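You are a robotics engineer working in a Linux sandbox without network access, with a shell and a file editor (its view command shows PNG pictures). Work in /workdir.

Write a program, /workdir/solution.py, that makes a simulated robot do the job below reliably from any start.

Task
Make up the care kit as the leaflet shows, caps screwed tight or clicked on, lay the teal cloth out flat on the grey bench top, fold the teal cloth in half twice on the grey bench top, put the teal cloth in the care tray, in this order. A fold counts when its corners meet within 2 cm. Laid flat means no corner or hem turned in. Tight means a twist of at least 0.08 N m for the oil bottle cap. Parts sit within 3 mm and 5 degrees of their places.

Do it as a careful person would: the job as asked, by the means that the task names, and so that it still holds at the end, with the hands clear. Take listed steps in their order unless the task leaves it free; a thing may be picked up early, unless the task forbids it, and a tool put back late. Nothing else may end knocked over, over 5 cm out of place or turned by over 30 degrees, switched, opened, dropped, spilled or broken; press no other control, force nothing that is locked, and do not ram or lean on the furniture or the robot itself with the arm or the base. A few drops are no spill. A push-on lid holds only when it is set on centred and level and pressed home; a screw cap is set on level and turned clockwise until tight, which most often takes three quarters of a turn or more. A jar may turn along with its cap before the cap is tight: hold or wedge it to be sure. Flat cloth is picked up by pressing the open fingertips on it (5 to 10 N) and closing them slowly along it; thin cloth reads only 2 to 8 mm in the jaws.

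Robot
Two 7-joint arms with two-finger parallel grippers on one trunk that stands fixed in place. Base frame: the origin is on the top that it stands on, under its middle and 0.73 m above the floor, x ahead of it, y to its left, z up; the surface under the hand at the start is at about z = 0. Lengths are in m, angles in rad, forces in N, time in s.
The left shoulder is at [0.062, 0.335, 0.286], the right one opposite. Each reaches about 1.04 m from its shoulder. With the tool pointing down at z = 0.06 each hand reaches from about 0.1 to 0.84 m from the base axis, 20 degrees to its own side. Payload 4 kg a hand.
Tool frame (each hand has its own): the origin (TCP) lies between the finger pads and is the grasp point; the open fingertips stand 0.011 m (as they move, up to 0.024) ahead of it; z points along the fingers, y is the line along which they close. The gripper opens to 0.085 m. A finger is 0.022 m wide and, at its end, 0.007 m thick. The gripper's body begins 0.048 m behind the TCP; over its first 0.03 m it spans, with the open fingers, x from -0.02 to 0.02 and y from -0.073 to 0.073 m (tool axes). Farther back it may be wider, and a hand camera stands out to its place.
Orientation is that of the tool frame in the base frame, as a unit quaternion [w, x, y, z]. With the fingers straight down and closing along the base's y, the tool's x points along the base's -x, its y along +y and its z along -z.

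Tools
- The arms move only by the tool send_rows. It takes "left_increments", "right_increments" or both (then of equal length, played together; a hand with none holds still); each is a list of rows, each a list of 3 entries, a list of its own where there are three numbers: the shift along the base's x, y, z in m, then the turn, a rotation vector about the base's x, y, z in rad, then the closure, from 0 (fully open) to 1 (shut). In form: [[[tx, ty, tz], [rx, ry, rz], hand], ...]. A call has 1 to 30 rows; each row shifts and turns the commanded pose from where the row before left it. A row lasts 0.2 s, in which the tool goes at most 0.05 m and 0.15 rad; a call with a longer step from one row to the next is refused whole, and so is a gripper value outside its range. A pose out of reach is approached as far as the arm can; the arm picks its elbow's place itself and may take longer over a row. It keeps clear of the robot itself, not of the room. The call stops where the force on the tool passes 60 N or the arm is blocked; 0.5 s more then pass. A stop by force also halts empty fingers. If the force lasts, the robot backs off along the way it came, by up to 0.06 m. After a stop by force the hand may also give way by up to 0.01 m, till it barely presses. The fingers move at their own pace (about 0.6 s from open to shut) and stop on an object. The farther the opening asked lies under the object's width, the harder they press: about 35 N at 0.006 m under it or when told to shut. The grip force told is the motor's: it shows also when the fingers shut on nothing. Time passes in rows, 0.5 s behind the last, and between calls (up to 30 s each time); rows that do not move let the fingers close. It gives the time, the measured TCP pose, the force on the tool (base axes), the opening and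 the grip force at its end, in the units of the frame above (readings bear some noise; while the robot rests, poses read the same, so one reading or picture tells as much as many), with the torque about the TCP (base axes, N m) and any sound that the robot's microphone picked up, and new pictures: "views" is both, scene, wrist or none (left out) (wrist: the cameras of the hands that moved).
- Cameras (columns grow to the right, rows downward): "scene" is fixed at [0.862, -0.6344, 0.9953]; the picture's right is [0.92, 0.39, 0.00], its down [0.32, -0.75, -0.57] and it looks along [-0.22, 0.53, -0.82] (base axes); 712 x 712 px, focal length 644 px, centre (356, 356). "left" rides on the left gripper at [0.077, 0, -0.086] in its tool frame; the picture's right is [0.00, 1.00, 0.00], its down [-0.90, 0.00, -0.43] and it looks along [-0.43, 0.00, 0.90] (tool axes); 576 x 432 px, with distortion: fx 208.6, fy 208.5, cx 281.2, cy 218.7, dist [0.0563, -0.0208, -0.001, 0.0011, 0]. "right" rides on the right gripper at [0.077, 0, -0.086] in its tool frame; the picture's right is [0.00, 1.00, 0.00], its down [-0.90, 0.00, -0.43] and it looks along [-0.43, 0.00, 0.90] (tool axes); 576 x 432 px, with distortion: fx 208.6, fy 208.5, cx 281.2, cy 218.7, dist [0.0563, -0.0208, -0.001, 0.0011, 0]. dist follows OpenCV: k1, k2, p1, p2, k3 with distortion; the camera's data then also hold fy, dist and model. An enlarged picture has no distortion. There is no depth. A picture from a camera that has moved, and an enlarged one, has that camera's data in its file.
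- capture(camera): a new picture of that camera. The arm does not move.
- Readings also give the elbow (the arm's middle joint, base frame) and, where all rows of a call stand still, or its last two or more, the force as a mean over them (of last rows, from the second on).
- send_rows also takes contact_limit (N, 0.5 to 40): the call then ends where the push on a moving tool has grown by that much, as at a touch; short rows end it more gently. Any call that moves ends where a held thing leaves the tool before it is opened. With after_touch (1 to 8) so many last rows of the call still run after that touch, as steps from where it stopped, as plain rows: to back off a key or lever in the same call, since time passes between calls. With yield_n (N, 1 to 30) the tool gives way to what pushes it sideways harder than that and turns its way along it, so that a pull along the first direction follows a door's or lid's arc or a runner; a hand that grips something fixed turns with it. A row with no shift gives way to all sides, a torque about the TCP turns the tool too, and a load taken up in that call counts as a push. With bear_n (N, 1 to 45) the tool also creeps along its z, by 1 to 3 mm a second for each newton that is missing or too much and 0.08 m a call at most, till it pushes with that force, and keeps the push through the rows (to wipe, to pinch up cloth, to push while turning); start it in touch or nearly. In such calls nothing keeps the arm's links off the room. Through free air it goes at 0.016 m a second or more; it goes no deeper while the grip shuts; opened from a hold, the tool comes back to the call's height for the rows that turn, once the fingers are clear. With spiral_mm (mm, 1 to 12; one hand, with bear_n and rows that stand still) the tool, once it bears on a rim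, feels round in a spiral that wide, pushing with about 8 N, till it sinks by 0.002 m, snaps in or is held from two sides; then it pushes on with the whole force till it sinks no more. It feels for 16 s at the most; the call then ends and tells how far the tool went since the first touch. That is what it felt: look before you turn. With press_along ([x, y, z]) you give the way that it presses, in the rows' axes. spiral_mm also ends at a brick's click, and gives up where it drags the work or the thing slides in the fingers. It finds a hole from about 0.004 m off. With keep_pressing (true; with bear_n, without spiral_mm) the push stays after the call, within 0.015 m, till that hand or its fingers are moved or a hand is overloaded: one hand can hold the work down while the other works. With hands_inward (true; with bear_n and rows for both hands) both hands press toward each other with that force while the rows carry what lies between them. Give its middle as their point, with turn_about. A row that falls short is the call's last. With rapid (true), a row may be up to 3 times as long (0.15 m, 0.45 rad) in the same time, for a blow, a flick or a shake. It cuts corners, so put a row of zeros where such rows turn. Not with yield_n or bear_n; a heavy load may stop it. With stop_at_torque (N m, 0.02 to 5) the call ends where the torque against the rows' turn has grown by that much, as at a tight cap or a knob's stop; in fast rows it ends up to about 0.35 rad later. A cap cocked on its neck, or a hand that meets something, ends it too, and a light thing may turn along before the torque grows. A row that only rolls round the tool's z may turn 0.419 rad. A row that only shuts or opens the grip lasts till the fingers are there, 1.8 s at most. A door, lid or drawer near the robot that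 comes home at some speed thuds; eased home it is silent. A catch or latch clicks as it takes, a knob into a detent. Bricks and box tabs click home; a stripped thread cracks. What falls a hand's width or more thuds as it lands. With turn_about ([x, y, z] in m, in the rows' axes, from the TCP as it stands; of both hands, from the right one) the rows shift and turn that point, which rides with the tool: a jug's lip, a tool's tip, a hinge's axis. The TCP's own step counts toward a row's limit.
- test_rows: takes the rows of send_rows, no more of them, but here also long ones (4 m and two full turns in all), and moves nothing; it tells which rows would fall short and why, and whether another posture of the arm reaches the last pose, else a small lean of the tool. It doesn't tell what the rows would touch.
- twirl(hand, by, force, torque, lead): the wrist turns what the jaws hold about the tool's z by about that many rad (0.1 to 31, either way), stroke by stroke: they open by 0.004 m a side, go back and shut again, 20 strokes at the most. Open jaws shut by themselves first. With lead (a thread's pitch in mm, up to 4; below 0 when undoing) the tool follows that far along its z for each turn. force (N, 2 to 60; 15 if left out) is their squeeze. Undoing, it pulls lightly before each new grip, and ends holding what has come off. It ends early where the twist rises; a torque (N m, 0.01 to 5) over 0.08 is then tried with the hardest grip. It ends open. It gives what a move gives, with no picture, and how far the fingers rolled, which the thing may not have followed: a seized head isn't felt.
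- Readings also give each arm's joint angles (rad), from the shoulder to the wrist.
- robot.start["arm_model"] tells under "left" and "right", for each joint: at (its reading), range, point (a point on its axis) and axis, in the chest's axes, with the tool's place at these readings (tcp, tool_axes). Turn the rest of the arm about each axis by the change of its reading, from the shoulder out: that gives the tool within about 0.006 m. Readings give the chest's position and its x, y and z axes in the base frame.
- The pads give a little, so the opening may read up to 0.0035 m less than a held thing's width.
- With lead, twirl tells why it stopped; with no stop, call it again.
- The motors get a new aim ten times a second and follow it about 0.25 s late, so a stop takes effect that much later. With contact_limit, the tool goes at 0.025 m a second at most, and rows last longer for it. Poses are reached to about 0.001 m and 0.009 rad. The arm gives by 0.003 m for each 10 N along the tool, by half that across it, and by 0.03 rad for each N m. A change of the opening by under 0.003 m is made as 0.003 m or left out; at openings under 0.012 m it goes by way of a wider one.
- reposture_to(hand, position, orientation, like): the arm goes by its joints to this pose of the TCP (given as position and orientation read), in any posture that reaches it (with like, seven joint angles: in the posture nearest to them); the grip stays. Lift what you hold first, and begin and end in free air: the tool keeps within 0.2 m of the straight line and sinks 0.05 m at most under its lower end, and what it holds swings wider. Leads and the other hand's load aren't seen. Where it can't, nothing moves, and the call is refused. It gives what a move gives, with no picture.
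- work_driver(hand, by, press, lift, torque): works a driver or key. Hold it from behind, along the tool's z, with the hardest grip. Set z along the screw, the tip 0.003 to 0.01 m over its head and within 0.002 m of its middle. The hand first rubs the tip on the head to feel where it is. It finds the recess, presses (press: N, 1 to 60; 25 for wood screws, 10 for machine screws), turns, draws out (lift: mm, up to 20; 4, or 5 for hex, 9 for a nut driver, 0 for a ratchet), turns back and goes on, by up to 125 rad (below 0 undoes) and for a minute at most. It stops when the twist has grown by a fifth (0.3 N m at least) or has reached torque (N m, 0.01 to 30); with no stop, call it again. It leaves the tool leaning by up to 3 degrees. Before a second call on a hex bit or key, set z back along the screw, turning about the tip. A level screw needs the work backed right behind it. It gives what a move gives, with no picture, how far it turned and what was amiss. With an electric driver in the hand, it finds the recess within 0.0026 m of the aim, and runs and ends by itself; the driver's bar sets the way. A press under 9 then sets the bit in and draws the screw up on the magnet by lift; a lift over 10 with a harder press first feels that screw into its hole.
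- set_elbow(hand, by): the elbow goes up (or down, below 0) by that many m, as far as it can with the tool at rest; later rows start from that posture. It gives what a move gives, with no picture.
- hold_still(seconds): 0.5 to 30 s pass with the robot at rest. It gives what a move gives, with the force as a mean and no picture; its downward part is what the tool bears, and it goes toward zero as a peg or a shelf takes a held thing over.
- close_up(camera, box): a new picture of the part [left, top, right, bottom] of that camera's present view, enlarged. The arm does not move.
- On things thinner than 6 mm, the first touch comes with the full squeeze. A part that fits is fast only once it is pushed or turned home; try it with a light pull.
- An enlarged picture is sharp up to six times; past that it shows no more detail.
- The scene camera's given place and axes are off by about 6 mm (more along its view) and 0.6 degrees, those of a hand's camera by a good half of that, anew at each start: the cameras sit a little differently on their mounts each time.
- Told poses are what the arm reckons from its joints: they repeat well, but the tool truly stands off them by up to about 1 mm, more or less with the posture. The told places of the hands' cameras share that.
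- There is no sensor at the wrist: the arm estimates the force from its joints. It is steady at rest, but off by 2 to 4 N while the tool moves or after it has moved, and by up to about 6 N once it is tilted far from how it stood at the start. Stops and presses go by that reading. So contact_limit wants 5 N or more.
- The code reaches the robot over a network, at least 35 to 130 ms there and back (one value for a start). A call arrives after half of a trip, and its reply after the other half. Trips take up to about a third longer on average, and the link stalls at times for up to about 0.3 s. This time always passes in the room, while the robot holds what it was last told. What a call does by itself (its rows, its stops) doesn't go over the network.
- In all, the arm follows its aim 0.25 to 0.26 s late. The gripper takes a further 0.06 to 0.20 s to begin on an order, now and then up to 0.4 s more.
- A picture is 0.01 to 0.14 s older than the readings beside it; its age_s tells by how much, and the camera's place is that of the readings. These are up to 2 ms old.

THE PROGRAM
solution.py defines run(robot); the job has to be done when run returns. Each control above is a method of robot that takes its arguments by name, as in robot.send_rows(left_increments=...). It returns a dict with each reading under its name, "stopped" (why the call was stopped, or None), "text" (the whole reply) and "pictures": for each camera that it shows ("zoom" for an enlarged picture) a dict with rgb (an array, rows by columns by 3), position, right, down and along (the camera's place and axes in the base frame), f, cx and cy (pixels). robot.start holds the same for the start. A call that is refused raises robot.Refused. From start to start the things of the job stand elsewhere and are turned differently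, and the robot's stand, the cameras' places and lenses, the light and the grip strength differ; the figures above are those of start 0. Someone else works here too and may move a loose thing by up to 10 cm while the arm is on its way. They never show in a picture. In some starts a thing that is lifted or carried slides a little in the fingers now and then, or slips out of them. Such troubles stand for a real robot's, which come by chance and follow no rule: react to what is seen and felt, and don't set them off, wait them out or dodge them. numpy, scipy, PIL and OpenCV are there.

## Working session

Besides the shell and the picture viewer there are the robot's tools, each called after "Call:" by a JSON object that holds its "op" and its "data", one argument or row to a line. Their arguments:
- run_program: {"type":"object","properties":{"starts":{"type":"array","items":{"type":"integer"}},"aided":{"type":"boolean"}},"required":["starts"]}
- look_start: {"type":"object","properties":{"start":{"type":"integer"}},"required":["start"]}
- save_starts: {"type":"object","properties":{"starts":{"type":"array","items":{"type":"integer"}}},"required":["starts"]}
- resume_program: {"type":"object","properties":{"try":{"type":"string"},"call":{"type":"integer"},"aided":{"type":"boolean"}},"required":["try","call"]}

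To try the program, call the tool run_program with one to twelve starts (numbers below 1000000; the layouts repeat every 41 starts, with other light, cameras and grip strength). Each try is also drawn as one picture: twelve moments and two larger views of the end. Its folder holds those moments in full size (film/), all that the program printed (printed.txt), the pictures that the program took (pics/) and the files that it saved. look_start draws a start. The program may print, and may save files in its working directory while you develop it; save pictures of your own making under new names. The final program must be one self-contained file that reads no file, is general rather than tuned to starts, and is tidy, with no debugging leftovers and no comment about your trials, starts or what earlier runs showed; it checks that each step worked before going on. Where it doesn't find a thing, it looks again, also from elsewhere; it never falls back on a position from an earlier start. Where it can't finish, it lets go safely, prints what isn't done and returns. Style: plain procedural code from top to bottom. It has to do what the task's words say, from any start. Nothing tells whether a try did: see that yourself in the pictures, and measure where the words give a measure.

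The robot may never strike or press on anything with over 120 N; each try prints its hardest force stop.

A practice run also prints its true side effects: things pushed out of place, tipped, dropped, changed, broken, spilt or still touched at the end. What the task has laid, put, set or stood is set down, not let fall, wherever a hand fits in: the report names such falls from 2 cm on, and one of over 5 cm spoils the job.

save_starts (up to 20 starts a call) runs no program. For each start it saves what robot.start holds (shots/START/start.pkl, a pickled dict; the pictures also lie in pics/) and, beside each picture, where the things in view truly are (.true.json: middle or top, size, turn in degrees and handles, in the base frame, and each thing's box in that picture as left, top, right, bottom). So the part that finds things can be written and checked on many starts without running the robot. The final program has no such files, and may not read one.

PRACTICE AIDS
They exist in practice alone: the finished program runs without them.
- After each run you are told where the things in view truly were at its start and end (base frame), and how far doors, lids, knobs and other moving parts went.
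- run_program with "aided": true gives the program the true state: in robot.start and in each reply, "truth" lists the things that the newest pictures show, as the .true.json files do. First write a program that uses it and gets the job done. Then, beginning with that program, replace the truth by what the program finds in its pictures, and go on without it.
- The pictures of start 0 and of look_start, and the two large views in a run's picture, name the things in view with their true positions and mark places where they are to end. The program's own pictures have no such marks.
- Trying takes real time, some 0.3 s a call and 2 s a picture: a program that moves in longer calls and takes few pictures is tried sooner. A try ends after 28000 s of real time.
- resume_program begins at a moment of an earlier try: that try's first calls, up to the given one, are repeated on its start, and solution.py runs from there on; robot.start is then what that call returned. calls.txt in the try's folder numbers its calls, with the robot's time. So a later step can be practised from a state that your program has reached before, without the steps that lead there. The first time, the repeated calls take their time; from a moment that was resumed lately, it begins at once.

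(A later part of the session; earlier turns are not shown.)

```bash
cd /workdir; cat src/bb_kit.py; cat exp/k2.py exp/k3.py; cat src/z_dev.py
```

```text
# ---------------------------------------------------------------- keeping clear

LOW = {OIL: 0.056, SOAP: 0.046, TIN: 0.0205, OIL_CAP: 0.003, SOAP_CAP: 0.004, LID: 0.0025}
BITE_OF = {OIL: 0.012, SOAP: 0.012, TIN: 0.007, OIL_CAP: 0.007, SOAP_CAP: 0.007, LID: 0.006}
SUNK = {OIL_CAP: 0.013, SOAP_CAP: 0.013, LID: 0.012}


def hand_points(gap):
    """Points on the fingers, the gripper's body, its camera and the wrist, in the tool's frame."""
    tip, half = reach_of_tips(gap), gap / 2
    fingers = [(x, s * (half + y), tip - back)
               for back, wide, thick in ((0, 0.011, 0.007), (0.012, 0.011, 0.012), (0.024, 0.011, 0.014), (0.036, 0.014, 0.024),
                                         (0.048, 0.02, 0.034))
               for x in (-wide, 0, wide) for y in (0, thick) for s in (-1, 1)]
    body = [(x, y, z) for x in (-0.02, 0.02) for y in np.linspace(-0.073, 0.073, 9) for z in (-0.048, -0.075)]
    camera = block((55, 80, 102), (-17, 17), (-73, -110)), block((50, 78), (-48, -16, 16, 48), (-130, -170))
    wrist = rings((-80, 43), (-130, 47), (-190, 48), (-250, 48), (-320, 60))[::4]
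    return np.vstack([fingers, body, *camera, wrist])


def off_box(points, c, R, low, high):
    q = (points - c) @ R
    out = np.maximum(vec(*low) - q, q - vec(*high))
    return np.linalg.norm(np.maximum(out, 0), axis=-1) + np.minimum(out.max(-1), 0)


def room(points, but=()):
    """The least distance from these points to anything that stands on the bench or beside it."""
    level = np.eye(3)
    boxes = [(0 * EZ, level, (0, 0.4, 0), (0.367, 0.77, 0.062)), (0 * EZ, level, (0, 0.42, 0), (0.345, 0.75, 0.13)),
             (vec(0.358, 0, 0), rot(-0.63 * EY), (-0.1, -0.11, 0), (0, 0.38, 0.34)),
             (0 * EZ, level, (0.69, 0.65, 0.28), (0.9, 0.9, 0.34))]
    if "board" in S and "board" not in but:
        boxes.append((*S["board"], (-0.125, -0.065, 0), (0.125, 0.065, 0.008)))
    if "tray" not in but:
        boxes += [(*S["tray"], low / 1000, high / 1000) for low, high in (
            (vec(-99, 59, 0), vec(99, 135, 24.4)), (vec(-99, -135, 0), vec(99, 59, 6)), (vec(-99, -135, 0), vec(-93, 59, 30)),
            (vec(93, -135, 0), vec(99, 59, 30)), (vec(-99, -135, 0), vec(99, -129, 30)))]
    gaps = [off_box(points, *box).min() for box in boxes] + [points[..., 2].min() + 0.004 * ("bench" in but)]
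    for name, (c, R) in S["things"].items():
        if name not in but:
            q, r = (points - c) @ R, RADIUS[name]
            if name != OIL:
                q = np.stack([np.hypot(q[..., 0], q[..., 1]), 0 * q[..., 0], q[..., 2]], -1)
            gaps.append(off_box(q, 0 * EZ, level, (-r, -r, 0), (r, r, HEIGHT[name])).min())
    return min(gaps)


def strain(h, p, R):
    """0 for a pose that is easy to reach, 1 at the edge of the reach."""
    span = arm_span(h, p, R)
    return max(0, (span - 0.66) / 0.055, (0.36 - span) / 0.07) ** 2


def travel(p, R, gap=None, load=None, h="left"):
    """Goes up, across and down to a pose, no higher than it takes to pass clear. load: the part in the hand."""
    start, points = S[h]["aim"], hand_points(max(S[h]["gap"], gap or 0))
    if load:
        points = np.vstack([points, S["grip"][0] + np.vstack(PIECES[load])[::3] @ S["grip"][1].T])
    for z in np.arange(min(start[2], p[2]), 0.33, 0.012):
        top = at(p, max(z, p[2]))
        legs = [{h: (at(start, max(z, start[2])),), "speed": 0.15}, {h: (top, leaned(h, top, R) if z > p[2] else R, gap)}]
        skip = len(rows_for(legs[:1])[h]) - 1
        swept = np.array([p1 + points @ R1.T for p1, R1, _ in rows_for([legs[0], dict(legs[1], speed=0.07)])[h][skip:]])
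        if room(swept, [load]) > 0.011:
            break
    return done(move(*legs, {h: (p, R), "speed": 0.18}))


# ---------------------------------------------------------------- looking for the parts

def look_round(h, centre, stations, radius):
    """Pictures of a spot from places round it, taken in the order that suits the wrist."""
    if abs(wrap(yaw_of(S[h]["R"]) - stations[-1][2])) < abs(wrap(yaw_of(S[h]["R"]) - stations[0][2])):
        stations = stations[::-1]
    views = []
    go(h, at(S[h]["p"], max(S[h]["p"][2], 0.22)))
    for x, y, yaw in stations:
        p = hand_for_eye(h, centre + vec(x, y, 0.4), down(yaw))
        go(h, p, leaned(h, p, down(yaw)))
        views.append(snap(h, centre, radius, 0.0))
    return views


def survey(wanted, calibrate=False):
    """Finds the tray, the board and the loose parts anew; looks again from elsewhere while a wanted one is missing."""
    stations = ((-0.08, 0, 0), (-0.02, 0.13, -np.pi / 2), (0.05, 0, -np.pi), (-0.02, -0.15, -1.5 * np.pi))
    for shift in (vec(0, 0, 0), vec(0.01, 0.08, 0), vec(0, -0.16, 0)):
        views = look_round("left", GOODS + shift, stations, 0.28)
        if calibrate:
            set_white(views)
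        S["things"] = {name: pose for name, pose in S["things"].items() if name in S["placed"]}
        if not find_tray(views, calibrate):
            continue
        calibrate = False
        S["things"] = {name: seat_of(name) for name in S["placed"]}
        board = rectangle(views, "board", 0.008)
        if board:
            S["board"] = board[0], rot(EZ * board[1])
        for name in (OIL, TIN, LID, OIL_CAP, SOAP_CAP, SOAP):
            if name not in S["placed"]:
                find_part(name, views)
        S["views"] = views
        if all(name in S["things"] for name in wanted):
            return
    raise Failed("the tray was not found" if calibrate else "not found: " + ", ".join(n for n in wanted if n not in S["things"]))


def seat_of(name):
    """The pose of a part in its place."""
    c, R = S["tray"]
    base = CLOSES.get(name, name)
    return c + R @ POCKET[base] + EZ * (HEIGHT[base] - SUNK[name] if name in CLOSES else 0), R


def follow(name):
    """Looks whether a loose part is still where it was, and takes its place anew from close by."""
    c, R = S["things"][name]
    v = snap("left", middle_of(name, c, R), 0.5 * np.hypot(HEIGHT[name], 2 * RADIUS[name]) + 0.012)
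    upright = R[2, 2] > 0.9999
    loose = (0.004, 0.004, 1e-4, 1e-3, 1e-3, 0.1) if upright else (0.001, 0.001, 0.001, 0.01, 0.01, 0.02)
    c1, R1, merit = fit_part(name, c, R, [v], (0.004, 0.003, 0.002, 0.001, 0.001), loose)
    trace("FOLLOW", name, merit, 1000 * (c1 - c), np.degrees(rotvec(R1 @ R.T)))
    S["things"][name] = c1, R1
    return merit > 0.7


def follow_tray(v):
    c, R, seen, _ = fit(tray_edges, *S["tray"], [v], (0.004, 0.003, 0.002, 0.001, 0.0005), (0.005, 0.005, 0.0005, 1e-4, 1e-4, 0.03))
    trace("TRAY", seen, 1000 * (c - S["tray"][0]), np.degrees(rotvec(R @ S["tray"][1].T)[2]))
    if seen > 0.55:
        S["tray"] = c, rot(EZ * bearing(R[:, 0]))
        S["things"].update({name: seat_of(name) for name in S["placed"]})
    return seen > 0.55


# ---------------------------------------------------------------- making up the kit

def grasp_on(name, side, lean, short):
    """The tool's pose in a part's own frame."""
    R = down(side, lean)
    hold = LOW[name] + BITE_OF[name] * np.cos(lean) + 0.011 * abs(np.sin(lean))
    return hold * EZ - (reach_of_tips(2 * RADIUS[name]) - BITE_OF[name] + short) * R[:, 2], R


def tool_for(c, R):
    """The tool's pose that brings the part in the hand to the pose c, R."""
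    axes = R @ S["grip"][1].T
    return c - axes @ S["grip"][0], axes


def ways_to_set(name, grasp, seat):
    """The part's axes on its seat, with the cost of each for the hand."""
    points, ways = grasp[0] + hand_points(2 * RADIUS[name] + 0.008) @ grasp[1].T, []
    for yaw in np.arange(0, 2 * np.pi, np.pi / 2 if name == OIL else np.pi / 12):
        R = seat[1] @ rot(EZ * yaw)
        p, axes = seat[0] + R @ grasp[0], R @ grasp[1]
        clear = room(seat[0] + points @ R.T, (name, "tray", CLOSES.get(name)))
        cost = 3 * strain("left", p + 0.035 * EZ, axes) + 300 * max(0, 0.012 - clear) + 0.5 * (axes[:, 1] @ seat[1][:, 0]) ** 2
        most, turns = roll_along("left", [(p, axes)])
        ways.append((cost + 0.06 * turns[0] + 2 * max(0, most - 2.6), R))
    return sorted(ways, key=lambda way: way[0])


def plan_grasp(name):
    """The grasp and opening that suit both taking the part and setting it down."""
    c, R = S["things"][name]
    width, plans = 2 * RADIUS[name], []
    tilt_axis = bearing(np.cross(R[2], EZ))
    sides = np.arange(4) * np.pi / 2 if name == OIL else tilt_axis + np.arange(24) * np.pi / 12
    for lean in np.radians([0, 12, -12, 24, -24, 36, -36, 48, -48]):
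        later = ways_to_set(name, grasp_on(name, 0, lean, 0), seat_of(name))[0][0]
        for side in sides:
            axes = R @ down(side, lean)
            tilt = np.arccos(-axes[2, 2])
            if tilt > 0.96:
                continue
            for short, slack in ((0, 0.02), (0, 0.009), (0.003, 0.02), (0.003, 0.009)):
                grasp = grasp_on(name, side, lean, short)
                p = c + R @ grasp[0]
                points = p + np.vstack([hand_points(width + slack), hand_points(width)[:60]]) @ axes.T
                clear = min(room(points, (name, "bench", "board")), room(points - 0.04 * axes[:, 2], [name]),
                            room(points, [name]) + 0.004)
                if clear > 0.001:
                    most, turns = roll_along("left", [(p, axes)])
                    cost = later + 1.0 * lean ** 2 + 1.2 * abs(lean) + 0.7 * tilt ** 2 + 0.7 * axes[2, 1] ** 2 + 150 * short
                    cost += 3 * strain("left", p - 0.06 * axes[:, 2], axes) + 500 * max(0, 0.006 - clear) + 20 * max(0, 0.02 - clear)
                    plans.append((cost + 20 * (0.02 - slack) + 0.06 * turns[0] + 2 * max(0, most - 2.6), grasp, width + slack, lean))
                if clear > 0.005:
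                    break
    for cost, grasp, gap, lean in sorted(plans, key=lambda plan: plan[0])[:8]:
        p, axes = c + R @ grasp[0], R @ grasp[1]
        if reachable({"left": (p - 0.06 * axes[:, 2], axes)}, {"left": (p,)}):
            trace("PLAN", name, cost, np.degrees(lean), gap, axes[:, 2], np.degrees(yaw_of(axes)))
            return grasp, gap
    raise Failed("there is no way to take the " + name)


def holding(name):
    return abs(S["left"]["gap"] - 2 * RADIUS[name] + 0.002) < 0.005


def take(name):
    grasp, gap = plan_grasp(name)
    depth = (np.vstack(PIECES[name]) - grasp[0]) @ -grasp[1][:, 2]
    for back in (depth.max() + 0.085, depth.max() + 0.04, 0):
        c, R = S["things"][name]
        axes = R @ grasp[1]
        p = c + R @ grasp[0] - back * axes[:, 2]
        if back > depth.max() + 0.05:
            arrived = travel(p, leaned("left", p, axes), gap)
        else:
            arrived = done(go("left", p, axes, speed=0.15 if back else 0.1))
        if not arrived or (back and not follow(name)):
            go("left", S["left"]["p"] - 0.05 * S["left"]["R"][:, 2])
            return False
    go("left", gap=0.0)
    trace("GRIP", name, S["left"]["gap"], S["left"]["force"])
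    if not holding(name):
        move({"left": (None, None, gap)}, {"left": (p - (depth.max() + 0.04) * axes[:, 2],), "speed": 0.12})
        return False
    p, axes = S["left"]["p"], S["left"]["R"]
    own = frame(axes.T @ R[:, 2] * (1, 0, 1), EY)
    hold = axes.T @ (c + R[:, 2] * (LOW[name] + BITE_OF[name]) - p) * (1, 0, 1)
    S["grip"] = hold - own[:, 2] * (LOW[name] + BITE_OF[name]), own
    del S["things"][name]
    return True


def in_hand():
    return S["left"]["p"] + S["left"]["R"] @ S["grip"][0], S["left"]["R"] @ S["grip"][1]


def check_grip(name):
    """Looks how the part sits in the fingers."""
    c, R = in_hand()
    v = snap("left", middle_of(name, c, R), 0.5 * np.hypot(HEIGHT[name], 2 * RADIUS[name]) + 0.004)
    c1, R1, merit = fit_part(name, c, R, [v], (0.004, 0.003, 0.002, 0.001, 0.0005), (0.005, 0.001, 0.005, 0.005, 0.1, 0.005))
    trace("INHAND", name, merit, 1000 * R.T @ (c1 - c), np.degrees(rotvec(R.T @ R1)))
    c2, R2, merit = fit_part(name, c, R, [v], (0.004, 0.003, 0.002, 0.001, 0.0005), (0.005, 0.001, 1e-5, 1e-5, 1e-5, 0.005))
    trace("INHAND2", name, merit, 1000 * R.T @ (c2 - c), np.degrees(rotvec(R.T @ R2)))
    trace("img", "hand", drawn(v, name, c1, R1))
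    S["grip"] = S["left"]["R"].T @ (c2 - S["left"]["p"]), S["left"]["R"].T @ R2


def steer(c, R, **options):
    """Brings the part in the hand to a pose, making up for what the arm falls short by."""
    p, axes = tool_for(c, R)
    left = S["left"]
    return go("left", left["aim"] + p - left["p"], axes @ left["R"].T @ left["aim_R"], speed=0.1, **options)


def set_in(name):
    """Carries the part in the hand to its place and lowers it till it bears."""
    grasp = -S["grip"][1].T @ S["grip"][0], S["grip"][1].T
    own = S["tray"][1].T @ ways_to_set(name, grasp, seat_of(name))[0][1]
    depth = SUNK.get(name, RIM - 0.006)

    def above(height):
        return seat_of(name)[0] + EZ * (depth + height), S["tray"][1] @ own

    if not travel(*tool_for(*above(0.014)), load=name) or not holding(name):
        return False
    check_grip(name)
    S["things"][name] = in_hand()
    v = snap("left", at(seat_of(name)[0], RIM), 0.11, 0.0)
    if not follow_tray(v):
        return False
    del S["things"][name]
    for height in (0.004, 0.003):
        steer(*above(height))
        trace("AIM", 1000 * (in_hand()[0] - above(height)[0]), np.degrees(rotvec(in_hand()[1] @ above(0)[1].T)))
    snap("scene", at(seat_of(name)[0], seat_of(name)[0][2] + 0.02), 0.06)
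    reply = go("left", S["left"]["aim"] - EZ * (depth + 0.006), contact_limit=8)
    trace("DEPTH", name, 1000 * (in_hand()[0] - seat_of(name)[0]), reply["stopped"])
    if name not in CLOSES and in_hand()[0][2] > seat_of(name)[0][2] + 0.006:
        reply = move({"left": (), "rows": 2}, bear_n=12, spiral_mm=3, press_along=[0, 0, -1])
        trace("DEPTH", name, 1000 * (in_hand()[0] - seat_of(name)[0]), reply["stopped"])
    if name in (SOAP_CAP, LID):
        for force in (15, 30):
            reply = move({"left": (), "rows": 8}, bear_n=force, press_along=[0, 0, -1])
            trace("DEPTH", name, 1000 * (in_hand()[0] - seat_of(name)[0]), reply["stopped"])
    if name == OIL_CAP:
        reply = note(S["robot"].twirl(hand="left", by=12, force=20, torque=0.14, lead=3))
        resync("left")
        trace("TWIRL", reply["text"].split("chest axes")[1][60:], S["left"]["p"])
    go("left", gap=2 * RADIUS[name] + 0.01)
    go("left", S["left"]["p"] - 0.075 * S["left"]["R"][:, 2], speed=0.15)
    S["placed"].append(name)
    S["things"][name] = seat_of(name)
    snap("left", middle_of(name, *seat_of(name)), 0.06)
    return True


def ready_arms():
    move({h: (at(S[h]["p"], 0.33), None, OPEN) for h in HANDS}, {"right": (vec(0.45, -0.22, 0.33), down(-np.pi / 2))})
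    if abs(S["left"]["q"][0] - 0.5) > 0.8 or S["left"]["q"][6] > 0:
        x, y, z, w = Rotation.from_matrix(down(-np.pi)).as_quat()
        note(S["robot"].reposture_to(hand="left", position=[0.5, 0.42, 0.33], orientation=[w, x, y, z],
                                     like=[0.4, 0.4, 0.5, 1.5, -0.2, 1.3, 0.3]))
        resync("left")


def make_kit():
    S.update(things={}, placed=[])
    ready_arms()
    survey(NAMES, calibrate=True)
    for name in NAMES:
        for attempt in range(2):
            if take(name) and set_in(name):
                break
            survey([name])
def run(robot):
    dev_begin(robot)
    try: make_kit()
    except Failed as e: log('FAILED',e)
    for k,t in TRUTH.items():
        if k in TN.values() or k=='care tray': log('END',t)
def spin(a,**o):
    n=int(np.ceil(abs(a)/0.3)); g=S['left']['grip']
    r=note(S['robot'].send_rows(left_increments=[[[0,0,0],[0,0,-a/n],g]]*n+[[[0,0,0],[0,0,0],g]]*2,**o)); resync('left')
    print('%.1f q7 %.2f z %.4f'%(r['clock'],S['left']['q'][6],S['left']['p'][2]),r['left_moment'],r['left_contact_force'],r['left_finger_gap'],(r['stopped'] or '')[:90],r['text'].split('chest axes')[1].split('\n',1)[1:])
    return r
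def run(robot):
    dev_begin(robot); S['left']['grip']=1.0
    for stroke in range(4):
        while S['left']['q'][6]<2.0:
            r=spin(0.9,bear_n=4,stop_at_torque=0.15)
            if r['stopped']: break
        if r['stopped']: break
        go('left',gap=0.04); spin(-5.0); go('left',gap=0.0)
    r=robot.hold_still(seconds=1); print(r['text'])
    for k in range(3): spin(0.05)
    r=robot.twirl(hand='left',by=2,force=30,torque=0.14,lead=3); print(r['text'].split('chest axes')[1], r['clock'])
    note(r); resync('left'); S['left']['grip']=closure(S['left']['gap']); go('left',S['left']['p']+0.1*EZ); snap('scene',vec(0.423,0.232,0.1),0.05)

# ---- development helpers
import time, pickle, os
from PIL import Image
T0=time.time(); CNT=[0]; TRUTH={}
def fmt(x):
    if isinstance(x,np.ndarray): return str(np.round(x,4).tolist())
    if isinstance(x,(float,np.floating)): return str(round(float(x),4))
    if isinstance(x,(list,tuple)): return '('+' '.join(fmt(y) for y in x)+')'
    if isinstance(x,dict): return '{'+' '.join(str(k)+':'+fmt(y) for k,y in x.items())+'}'
    return str(x)
def log(*a):
    with open('log.txt','a') as f: f.write(' '.join(fmt(x) for x in a)+'\n')
def keep_truth(reply):
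    for t in reply.get('truth') or []:
        TRUTH[t['name']+(' top' if 'top' in t and t['name']=='care tray' else '')]=t
def trace(kind,*a):
    if kind=='move':
        reply,poses=a; off={h:miss(h)>0.014 for h in poses}
        keep_truth(reply)
        extra=reply['text'].split('chest axes')[1].split('\n',1)[1:]
        log('  mv t=%.1f w=%d'%(reply['clock'],time.time()-T0),*[(h[0],len(poses[h]),S[h]['p'],'e',np.round(1000*(S[h]['p']-S[h]['aim']),1),'gap',S[h]['gap'],'F',S[h]['force'],'q7',S[h]['q'][6],'OFF' if off[h] else '') for h in poses],*[e[:400].replace('\n',' ') for e in extra if not e.startswith('stops so far') or reply['stopped']])
    elif kind=='snap':
        reply,v=a
        keep_truth(reply)
        CNT[0]+=1; v['id']=CNT[0]
        ok,buf=cv2.imencode('.png',v['rgb'][...,::-1]); open('v%03d.png'%CNT[0],'wb').write(buf.tobytes())
        pickle.dump(dict({k:x for k,x in v.items() if k!='rgb'},truth=dict(TRUTH)),open('v%03d.pkl'%CNT[0],'wb'))
        log('  snap',CNT[0],v['camera'])
    elif kind=='test':
        if 'every row' not in a[0]: log('  test',a[0][:330].replace('\n',' '))
    elif kind=='img':
        Image.fromarray(a[1]).save('d%03d_%s.png'%(CNT[0],a[0]))
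    else: log(kind,*a)
IDS={(0.4754, 0.432, 0.3127): 0, (0.3919, 0.5143, 0.3505): 1, (0.4647, 0.5045, 0.2773): 2, (0.3949, 0.3744, 0.3131): 3, (0.4372, 0.4503, 0.3449): 4, (0.4168, 0.3496, 0.292): 5, (0.4627, 0.4927, 0.2627): 6, (0.4794, 0.5658, 0.2987): 7, (0.442, 0.4768, 0.2466): 8, (0.4069, 0.477, 0.3294): 9, (0.4994, 0.4907, 0.326): 10, (0.4241, 0.5352, 0.335): 11, (0.4317, 0.4536, 0.2793): 12, (0.516, 0.4579, 0.2992): 13, (0.4185, 0.4665, 0.3023): 14, (0.4406, 0.4909, 0.2819): 15, (0.4945, 0.5117, 0.2654): 16, (0.4664, 0.5258, 0.2838): 17, (0.2601, 0.7613, 0.2477): 18, (0.4245, 0.4613, 0.2662): 19, (0.4976, 0.4952, 0.251): 20, (0.4447, 0.4432, 0.2562): 21, (0.3929, 0.427, 0.3225): 22, (0.4583, 0.5027, 0.334): 23, (0.4159, 0.4688, 0.2643): 24, (0.4575, 0.5974, 0.2679): 25, (0.4112, 0.4731, 0.278): 26, (0.3949, 0.4362, 0.3239): 27, (0.4059, 0.4524, 0.288): 28, (0.3978, 0.3708, 0.3398): 29}
def start_id(): return IDS.get(tuple(S["robot"].start["left_position"]),-1)

def dev_begin(robot):
    if 'left_position' not in robot.start or 'right_position' not in robot.start: robot.start.update(robot.hold_still(seconds=0.5))
    begin(robot); keep_truth(robot.start); S['sid']=start_id()
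    if not all(c in (robot.start.get('pictures') or {}) for c in ('left','right','scene')):
        pics={}
        for c in ('left','right','scene'):
            r=note(robot.capture(camera=c)); pics[c]=r['pictures'][c]; keep_truth(r)
        S['first']=dict(note(robot.hold_still(seconds=0.5)),pictures=pics)
    for h in HANDS:
        if S[h]['gap']<0.012: S[h]['grip']=1.0
def show(P,marks=(),text=''):
    v=S['dbg']; centre=WORK; half=0.4
    img,_=plan_view(v,centre,half,0.003); img=np.clip(img*(130/max(np.median(img[img>0]),1)),0,255).astype(np.uint8)
    def px(k): q=((vec(*k[:2])-centre[:2]+half)*1000).astype(int); return int(q[1]),int(q[0])
    t=TRUTH.get('teal cloth'); text='%d %s A%.2f'%(S['sid'],text,spread(P))
    if t:
        for i,k in enumerate(t['own_corners']):
            cv2.circle(img,px(k),5,(255,0,0),2); cv2.putText(img,'%d'%i,(px(k)[0]+5,px(k)[1]),0,0.9,(255,255,0),2)
        log('TRUTH',text,t['own_corners'],t['lies_open'],t['top_z']); text+=' o%.2f'%(t['lies_open'])
    for m in marks: cv2.circle(img,px(m),9,(255,255,255),3)
    img=np.ascontiguousarray(img[190:620,180:660]); cv2.putText(img,text,(3,425),0,1.0,(255,255,255),2)
    trace('img','plan',img)
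def drawn(v,name,c,R):
    img=v['rgb'].copy(); P,n=edges_of(name)(c,R,v)
    for u in project(v,c+P@R.T):
        if in_picture(v,u): img[int(round(u[1])),int(round(u[0]))]=(0,255,0)
    return img
TN={OIL:'worktop oil bottle',SOAP:'wood soap bottle',TIN:'beeswax tin',OIL_CAP:'oil bottle cap',SOAP_CAP:'soap bottle cap',LID:'beeswax tin lid'}
```

```bash
cd /workdir; cat src/c_cloth.py; cat exp/c7.py; cat exp/c6.py | head -150
```

```text
# ---------------------------------------------------------------- seeing the cloth

CLOTH = 0.293
WORK = vec(0.545, -0.11, 0)


def balanced(v):
    """The picture with its colours scaled so that the bench top is white."""
    colours = cv2.GaussianBlur(v["rgb"], (0, 0), 0.8).astype(np.float32) + 2
    flat, seen = plan_view(v, WORK, 0.3, pitch=0.005, image=colours)
    samples = flat[seen]
    samples = samples[samples[:, 1] > np.percentile(samples[:, 1], 30)]
    redness = samples[:, 0] / samples[:, 1]
    return colours / np.median(samples[redness > np.percentile(redness, 40)], 0)


def teal(v):
    r, g, b = np.moveaxis(balanced(v), -1, 0)
    return ((g - r) / (g + r) > 0.12) & (abs(g - b) / (g + b) < 0.13) & (g > 0.1)


def outline(v, z=0.003):
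    """The cloth's outline, counterclockwise with a point every millimetre."""
    mask, _ = plan_view(v, WORK, 0.45, z, image=teal(v).astype(np.uint8) * 255)
    mask = cv2.morphologyEx((mask > 127).astype(np.uint8), cv2.MORPH_CLOSE, np.ones((5, 5), np.uint8))
    contours, _ = cv2.findContours(mask, cv2.RETR_EXTERNAL, cv2.CHAIN_APPROX_NONE)
    if not contours:
        return None
    P = (max(contours, key=cv2.contourArea)[:, 0, ::-1] + 0.5) * 0.001 - 0.45 + WORK[:2]
    P = ndimage.gaussian_filter1d(P if spread(P) > 0 else P[::-1], 1.2, axis=0, mode="wrap")
    way = np.r_[0, np.cumsum(np.linalg.norm(np.roll(P, -1, 0) - P, axis=1))]
    steps = np.arange(0, way[-1], 0.001)
    S["dbg"] = v
    return np.column_stack([np.interp(steps, way[:-1], P[:, 0]), np.interp(steps, way[:-1], P[:, 1]), 0 * steps])


def spread(P):
    """The share of the open cloth's area that an outline encloses."""
    return float(np.sum(P[:, 0] * np.roll(P[:, 1], -1) - P[:, 1] * np.roll(P[:, 0], -1))) / 2 / CLOTH ** 2


def look_at_cloth(centre=WORK):
    R = down(-np.pi / 2)
    move({"right": (hand_for_eye("right", at(centre + vec(-0.02, 0.06, 0), 0.45), R), R, OPEN),
          "left": (vec(0.5, 0.3, 0.34), down(-np.pi), OPEN)})
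    return outline(snap("right", centre, 0.28, 0.0))


def turning(P, reach):
    before, after = P - np.roll(P, reach, 0), np.roll(P, -reach, 0) - P
    return np.arctan2(np.cross(before, after)[:, 2], (before * after).sum(1))


def vertices(P):
    turn = turning(P, 10) + turning(P, 22)
    return np.flatnonzero((turn == ndimage.maximum_filter1d(turn, 31, mode="wrap")) & (turn > 1.1))


def inward(P, i):
    return unit(unit(P[i - 40] - P[i]) + unit(P[(i + 40) % len(P)] - P[i]))


def corners_of(P):
    """The corners of a nearly square or oblong outline, counterclockwise."""
    u = heading(np.radians(cv2.minAreaRect((P[:, :2] * 1000).astype(np.float32))[2]))
    w = np.cross(EZ, u)
    return np.array([P[np.argmax(P @ d)] for d in (u + w, w - u, -u - w, u - w)])


def sides_of(K):
    return np.linalg.norm(np.roll(K, -1, 0) - K, axis=1)


def dent(P, K):
    """How far the outline strays from the straight sides between its corners."""
    along = (np.roll(K, -1, 0) - K) / sides_of(K)[:, None]
    return float(abs(np.cross(along[:, None], P - K[:, None])[..., 2].min(0)).max())


def lies_flat(P):
    K = corners_of(P)
    diagonals = np.linalg.norm(K[:2] - K[2:], axis=1)
    trace("FLAT", spread(P), sides_of(K), diagonals, dent(P, K))
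    return sides_of(K).min() > CLOTH - 0.013 and diagonals.min() > CLOTH * 2 ** 0.5 - 0.016 and dent(P, K) < 0.009


def hems(P, trailing):
    """Pairs of the outline's vertices, the likeliest ends of a hem first."""
    found, n = [], len(P)
    for i in vertices(P):
        for j in vertices(P):
            run, length = P[(i + np.arange((j - i) % n + 1)) % n], norm(P[j] - P[i])
            if length < 0.19 or len(run) > 420:
                continue
            u = unit(P[j] - P[i])
            w = np.cross(EZ, u)
            bulge = (run - P[i]) @ w
            angles = [np.arctan2(d @ w, d @ t) for d, t in ((P[i - 35] - P[i], u), (P[(j + 35) % n] - P[j], -u))]
            skew = [min(abs(a - np.pi / 2), 0.8) for a in angles]
            score = min(length, CLOTH) - 4 * max(0, length - CLOTH - 0.01) + 2 * bulge.min() - bulge.max()
            score -= 0.07 * min(skew) + 0.04 * max(skew)
            if trailing is not None:
                behind = (P @ trailing).max() - P[[i, j]] @ trailing
                score -= 0.4 * behind.min() + 0.1 * behind.max()
            found.append((score, i, j))
    return sorted(found, reverse=True)


# ---------------------------------------------------------------- handling the cloth

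BITE = 0.046


def tips(h):
    return S[h]["p"] + reach_of_tips(S[h]["gap"]) * S[h]["R"][:, 2]


def holds(h):
    return 0.0007 < S[h]["gap"] < 0.03


def done(reply):
    return reply["done"]


def tips_at(h, p, yaw, gap=0.0, splay=None):
    """The pose with the fingertips' lowest edge at p. Near the bench both fingers stay level."""
    R = down(yaw) if splay is None else rot(splay) @ down(yaw)
    R = leaned(h, p, R, R[:, 1] if p[2] < 0.06 else None)
    return p + EZ * 0.011 * abs(R[2, 0]) - reach_of_tips(gap) * R[:, 2], R


def pinch(grips, gap=BITE, level=0.002, force=7):
    """Presses the open fingers on the cloth and shuts them. grips: for each hand a point, a yaw and a splay."""
    poses = {h: tips_at(h, at(p, level + 0.001), yaw, gap, splay) for h, (p, yaw, splay) in grips.items()}
    if not done(move({h: (p + 0.11 * EZ, R, gap) for h, (p, R) in poses.items()}, poses)):
        return False
    move({**{h: () for h in grips}, "rows": 3}, {**{h: (None, None, 0.0) for h in grips}, "rows": 5, "ease": True},
         {"rows": 1}, bear_n=force)
    trace("GAPS", [S[h]["gap"] for h in grips])
    return all(map(holds, grips))


def unpinch(outward, gap=BITE):
    """Spreads the pinched pleats on the bench again, the outer fingers smoothing them outward, and lifts off."""
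    move({**{h: () for h in outward}, "rows": 2},
         {**{h: (S[h]["p"] + d * (gap / 2 + 0.003), None, gap) for h, d in outward.items()}, "rows": 4, "ease": True},
         bear_n=5)
    move({h: (S[h]["p"] + 0.11 * EZ,) for h in outward})


def trail_out(h):
    """Lets the cloth hang from one hand and draws it out along the middle of the free bench."""
    other = HANDS[h == "left"]
    side, yaw = SIDE_OF[h], yaw_of(S[h]["R"])
    move({other: (at(S[other]["p"], max(S[other]["p"][2], 0.2)), None, OPEN)},
         {other: (vec(0.5, WORK[1] - 0.38 * side, 0.3), down(yaw_of(S[other]["R"])))})
    move({h: (at(S[h]["p"], max(S[h]["p"][2], 0.2)),)},
         {h: tips_at(h, WORK + vec(-0.02, -0.12 * side, 0.33), yaw), "speed": 0.18},
         {h: tips_at(h, WORK + vec(-0.02, 0.17 * side, 0.02), yaw), "speed": 0.18})
    move({h: (None, None, BITE), "rows": 3}, {h: (S[h]["p"] + 0.12 * EZ,)})


def put_down():
    """Ends a lift that went wrong with the cloth on the bench and both hands empty."""
    held = [h for h in HANDS if holds(h)]
    if len(held) == 1 and tips(held[0])[2] > 0.03:
        return trail_out(held[0])
    if held:
        move({h: (at(S[h]["p"], min(0.04, S[h]["p"][2])),) for h in held})
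    move({"left": (None, None, BITE), "right": (None, None, BITE), "rows": 3},
         {h: (at(S[h]["p"], max(0.15, S[h]["p"][2])),) for h in HANDS})


def abreast(middle, span, yaws, line=np.pi / 2, splay=0.0, speed=0.18):
    """A leg that ends with the hands span apart along a line, the left one ahead; yaws count from that line."""
    leg = {"speed": speed}
    for h, side in SIDE_OF.items():
        out = side * heading(line)
        leg[h] = tips_at(h, middle + out * span / 2, yaws[h] + line, 0.0, np.cross(EZ, out) * splay)
    return leg


def pull_taut(limit):
    """Draws the hands apart till the cloth is taut; gives the span that leaves it just so."""
    for _ in range(3):
        span = norm(tips("left") - tips("right"))
        if span > limit - 0.004:
            return limit
        move({h: (S[h]["p"] + side * EY * (limit - span) / 2,) for h, side in SIDE_OF.items()}, contact_limit=5)
        if S["right"]["force"][1] - S["left"]["force"][1] > 4.5 or not all(map(holds, HANDS)):
            break
    return norm(tips("left") - tips("right")) - 0.012


def easy_yaw(h, p, closing, turn, avoid):
    """Of the two yaws that close the fingers along a line, the one that suits the wrist and the camera."""
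    def cost(yaw):
        later = WORK + vec(0, 0.13 * SIDE_OF[h], 0.3)
        most, turns = roll_along(h, [(at(p, 0.03), down(yaw)), (later, down(yaw + turn))])
        return 10 * max(0, most - 2.6) + 10 * (turns[1] > 3) + 0.05 * turns[0] + max(0, -heading(yaw) @ avoid)
    return min((bearing(closing) + np.pi / 2, bearing(closing) - np.pi / 2), key=cost)


def lift_and_lay(ends, outward, outer, limit):
    """Lifts the cloth at two points, pulls it taut and lays it down with the held edge leading."""
    if (ends[0] - ends[1]) @ vec(-0.25, 1, 0) < 0:
        ends, outward = ends[::-1], outward[::-1]
    line, span, middle = bearing(ends[0] - ends[1]), norm(ends[0] - ends[1]), (ends[0] + ends[1]) / 2
    turn = wrap(np.pi / 2 - line)
    way = EX * np.sign(outer @ heading(-turn)) if outer is not None else EX
    yaws = {h: easy_yaw(h, p, d, turn, (middle - p) / span * 6) - line for h, p, d in zip(HANDS, ends, outward)}
    if not pinch({h: (p, yaws[h] + line, None) for h, p in zip(HANDS, ends)}):
        return None
    span -= 0.01
    rise = [abreast(at(middle + t * (WORK - middle), 0.04 + 0.27 * t), span, yaws, line + t * turn, speed=0.24)
            for t in (0, 0.33, 0.67, 1)]
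    if not done(move(*rise)):
        return None
    span = pull_taut(limit)
    trace("SPAN", span, way[0], S["left"]["force"], S["right"]["force"])
    first = WORK - 0.168 * way
    if not all(map(holds, HANDS)) or not done(move(abreast(at(first, 0.29), span, yaws, speed=0.12), {"rows": 4})):
        return None
    snap("scene", at(first, 0.15), 0.22)
    path = ((0.07, 0.232, 0.24), (0.245, 0.055, 0.18), (0.285, 0.018, 0.14), (0.295, 0.004, 0.05))
    if not done(move(*[abreast(first + s * way + z * EZ, span, yaws, speed=speed) for s, z, speed in path])):
        return None
    unpinch({h: rot(EZ * turn) @ d for h, d in zip(HANDS, outward)})
    return way


def in_reach(h, p):
    return arm_span(h, p, down(0)) < 0.83 and (p[0] > 0.39 or p[1] < -0.2)


def open_cloth(P):
    """Lifts and lays the cloth by its likeliest hem till it lies flat; gives its outline then."""
    way, areas = None, [0.0, 0.0]
    for attempt in range(S.get("tries", 16)):
        if lies_flat(P):
            return P
        area = spread(P)
        stuck = area < 0.7 and area < max(areas[-2:]) + 0.02 and min(areas[-2:]) > 0
        choices = []
        if area > 0.42:
            for score, i, j in hems(P, None if way is None else -way)[:3]:
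                if score > 0.12:
                    ends = [P[k] + 0.036 * inward(P, k) for k in (i, j)]
                    limit = CLOTH - 0.062 if area > 0.8 and norm(P[i] - P[j]) > CLOTH - 0.015 else 0.38
                    choices.append((ends, [-inward(P, k) for k in (i, j)], np.cross(P[j] - P[i], EZ), limit))
        few = np.arange(0, len(P), 4)
        far = np.linalg.norm(P[few, None] - P[few], axis=2)
        i, j = few[list(np.unravel_index(np.argmax(far), far.shape))]
        if far.max() > 0.2:
            choices.append(([P[k] + 0.026 * inward(P, k) for k in (i, j)], [-inward(P, k) for k in (i, j)], None, 0.38))
        choices = [c for c in choices if all(in_reach(h, p) for h, p in zip(HANDS, sorted(c[0], key=lambda p: -p @ vec(-0.25, 1, 0))))]
        if choices and not stuck:
            show(P, choices[0][0], "hem" if choices[0][2] is not None else "ends")
            way = lift_and_lay(*choices[0])
            areas.append(area)
        else:
            k = max(vertices(P), key=lambda k: norm(P[k] - P.mean(0)) + 0.03 * np.sin(7.0 * attempt + k))
            p = P[k] + 0.03 * inward(P, k)
            h = "right" if in_reach("right", p) else "left"
            show(P, [p], "one")
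            way, areas = None, [0.0, 0.0]
            if pinch({h: (p, easy_yaw(h, p, inward(P, k), 0, 0 * EX), None)}):
                trail_out(h)
        if way is None:
            put_down()
        P = look_at_cloth()
    return P if lies_flat(P) else None
def run(robot):
    dev_begin(robot); S['tries']=9
    if robot.start['clock']>20:
        P=look_at_cloth(); K=corners_of(P); c=K.mean(0); show(P)
        u=unit(K[1]-K[0]) if sides_of(K)[0]>sides_of(K)[1] else unit(K[2]-K[1]); w=np.cross(EZ,u); w*=np.sign(w[0])
        n=0
        for gap,force,splay in ((0.05,7,0),(0.05,7,0.14),(0.05,12,0),(0.035,7,0),(0.05,4,0),(0.07,7,0.14),(0.05,12,0.14)):
            for s in (1,-1):
                n+=1
                p=c+s*w*0.045+u*0.06*(n%3-1); yaw=easy_yaw('right',p,u,0,0*EX)
                log('TEST',gap,force,splay,s)
                pinch({'right':(p,yaw,np.cross(EZ,s*w)*splay)},gap,0.004,force)
                if n%2: snap('right',tips('right'),0.04)
                unpinch({'right':0*EX},gap)
        show(look_at_cloth())
        return
    move({'left':([0.5,0.35,0.36],),'right':([0.45,-0.05,0.34],)})
    P=open_cloth(look_at_cloth(vec(0.53,0,0)))
    show(look_at_cloth(),[],'end' if P is None else 'FLAT')
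def hands_at(x,z,span,yaw,y=WORK[1],gap=None,off=0.0):
    d={}
    for h,s in SIDE_OF.items():
        p=vec(x,y+s*span/2,z); R=down(yaw[h])
        R=leaned(h,p,R,None if z>0.06 else R[:,1])
        d[h]=(p-0.02*R[:,2],R,gap)
    return d
def variant(a,b,way,style):
    ang,ins_side,ins_hem,gap,press,spread=style
    u=unit(a-b); w=-way*np.cross(u,EZ)
    turn=wrap(bearing(u)-np.pi/2)
    g={'left':a-ins_side*u+ins_hem*w,'right':b+ins_side*u+ins_hem*w}
    out={h:vec(way*np.sin(ang),s*np.cos(ang),0) for h,s in SIDE_OF.items()}
    yaw={h:-np.pi+wrap(2*(bearing(out[h])-np.pi/2))/2 for h in HANDS}
    if not pinch({h:(g[h],on_table(h,g[h],yaw[h]+turn)) for h in HANDS},gap): return False
    if not raise_pair(yaw,turn): return False
    span=stretch(0.33)-0.012
    def X(s): return (0.372+s if way>0 else 0.715-s)
    move(dict(hands_at(X(0.0),0.295,span,yaw),speed=0.12),{'rows':5})
    snap('scene',vec(X(0),-0.11,0.15),0.2)
    r=move(dict(hands_at(X(0.07),0.235,span,yaw),speed=0.24),dict(hands_at(X(0.245),0.055,span,yaw),speed=0.18),dict(hands_at(X(0.29),0.018,span,yaw),speed=0.15),dict(hands_at(X(0.30),0.007,span,yaw),speed=0.05))
    if r['stopped'] or r['short']: return False
    o={'bear_n':press} if press else {}
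    move({'left':(),'right':(),'rows':2},{**{h:(S[h]['p']+out[h]*spread,None,gap) for h in HANDS},'rows':4,'ease':True},**o)
    move({h:(S[h]['p']+vec(0,0,0.1),) for h in HANDS})
    return True

def duo(c,z,line,span,yaw,splay=0.0,gap=None):
    d={}
    for h,s in SIDE_OF.items():
        p=at(c+s*heading(line)*span/2,z); R=rot(np.cross(EZ,heading(line))*s*splay)@down(yaw[h]+line)
        R=leaned(h,p,R,None if z>0.06 else R[:,1])
        d[h]=(p-0.02*R[:,2],R,gap)
    return d
def crease(a,b,line2,way,end,length,thick,splay,gap,yaw):
    line=bearing(a-b); span=norm(a-b); c=(a+b)/2
    D=duo(c,0.0,line,span,yaw,splay)
    move(duo(c,0.15,line,span+0.08,yaw,splay,gap))
    if not pinch({h:(p,D[h][1]) for h,p in zip(HANDS,(a,b))},gap,depth=0.002+thick): return False
    d=way*heading(line2-np.pi/2)
    def P(s,z,sp): return dict(duo(end-s*d,z,line2,span,yaw,splay),speed=sp)
    r=move(dict(duo(c,length*0.7,line,span,yaw,splay),speed=0.15),dict(duo(c,length+0.025,line,span,yaw,splay),speed=0.15),P(length+0.03,length+0.01,0.12),{'rows':4})
    snap('scene',at(end-0.17*d,0.08),0.16)
    if r['stopped'] or r['short']: return False
    r=move(P(length-0.03,length-0.04,0.2),P(0.03,0.035+thick,0.14),P(0,0.006+2*thick,0.08))
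    snap('scene',at(end,0.02),0.16)
    move({**{h:(S[h]['p']+0.008*d,None,0.02+4*thick) for h in HANDS},'rows':3,'ease':True},dict({h:(S[h]['p']+0.03*d+0.012*EZ,) for h in HANDS},speed=0.06),{h:(S[h]['p']+0.04*d+0.12*EZ,) for h in HANDS})
    return True
def run(robot):
    dev_begin(robot)
    way=-1
    for k in range(4):
        P,A=look(); flat=is_flat(P,A); show(P,[],'A%.2f'%A)
        if flat and k>1: break
        K=square_fit(P)[5]
        a,b=(K[3],K[2]) if way<0 else (K[0],K[1])
        if variant(a,b,way,(np.pi/4,0.022,0.022,0.04,5,0.024)): way=-way
        else: let_go()
    else:
        P,A=look(); is_flat(P,A); show(P,[],'A%.2f'%A)
    c,u,v,w,h,K=square_fit(P)
    a,b=(K[0]+K[3])/2,(K[1]+K[2])/2; d=unit(a-b); a,b=a-0.018*d,b+0.018*d
    crease(a,b,np.radians(125),1,vec(0.56,-0.08,0),0.145,0.002,0,0.04,{'left':-np.pi,'right':-np.pi})
    P,A=look(); show(P,[],'A%.2f'%A)
    (cx,cy),(w,h),ang=cv2.minAreaRect((P[:,:2]*1000).astype(np.float32)); c=vec(cx,cy,0)/1000
    d=heading(np.radians(ang+(90 if w>h else 0))); d*=np.sign(d[1]); w=min(w,h)/1000
    a,b=c+(w/2-0.017)*d,c-(w/2-0.017)*d
    crease(a,b,np.radians(90),1,vec(0.58,-0.08,0),0.145,0.004,0.14,0.05,{'left':-np.pi,'right':0})
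    P,A=look(); show(P,[],'A%.2f'%A)
```

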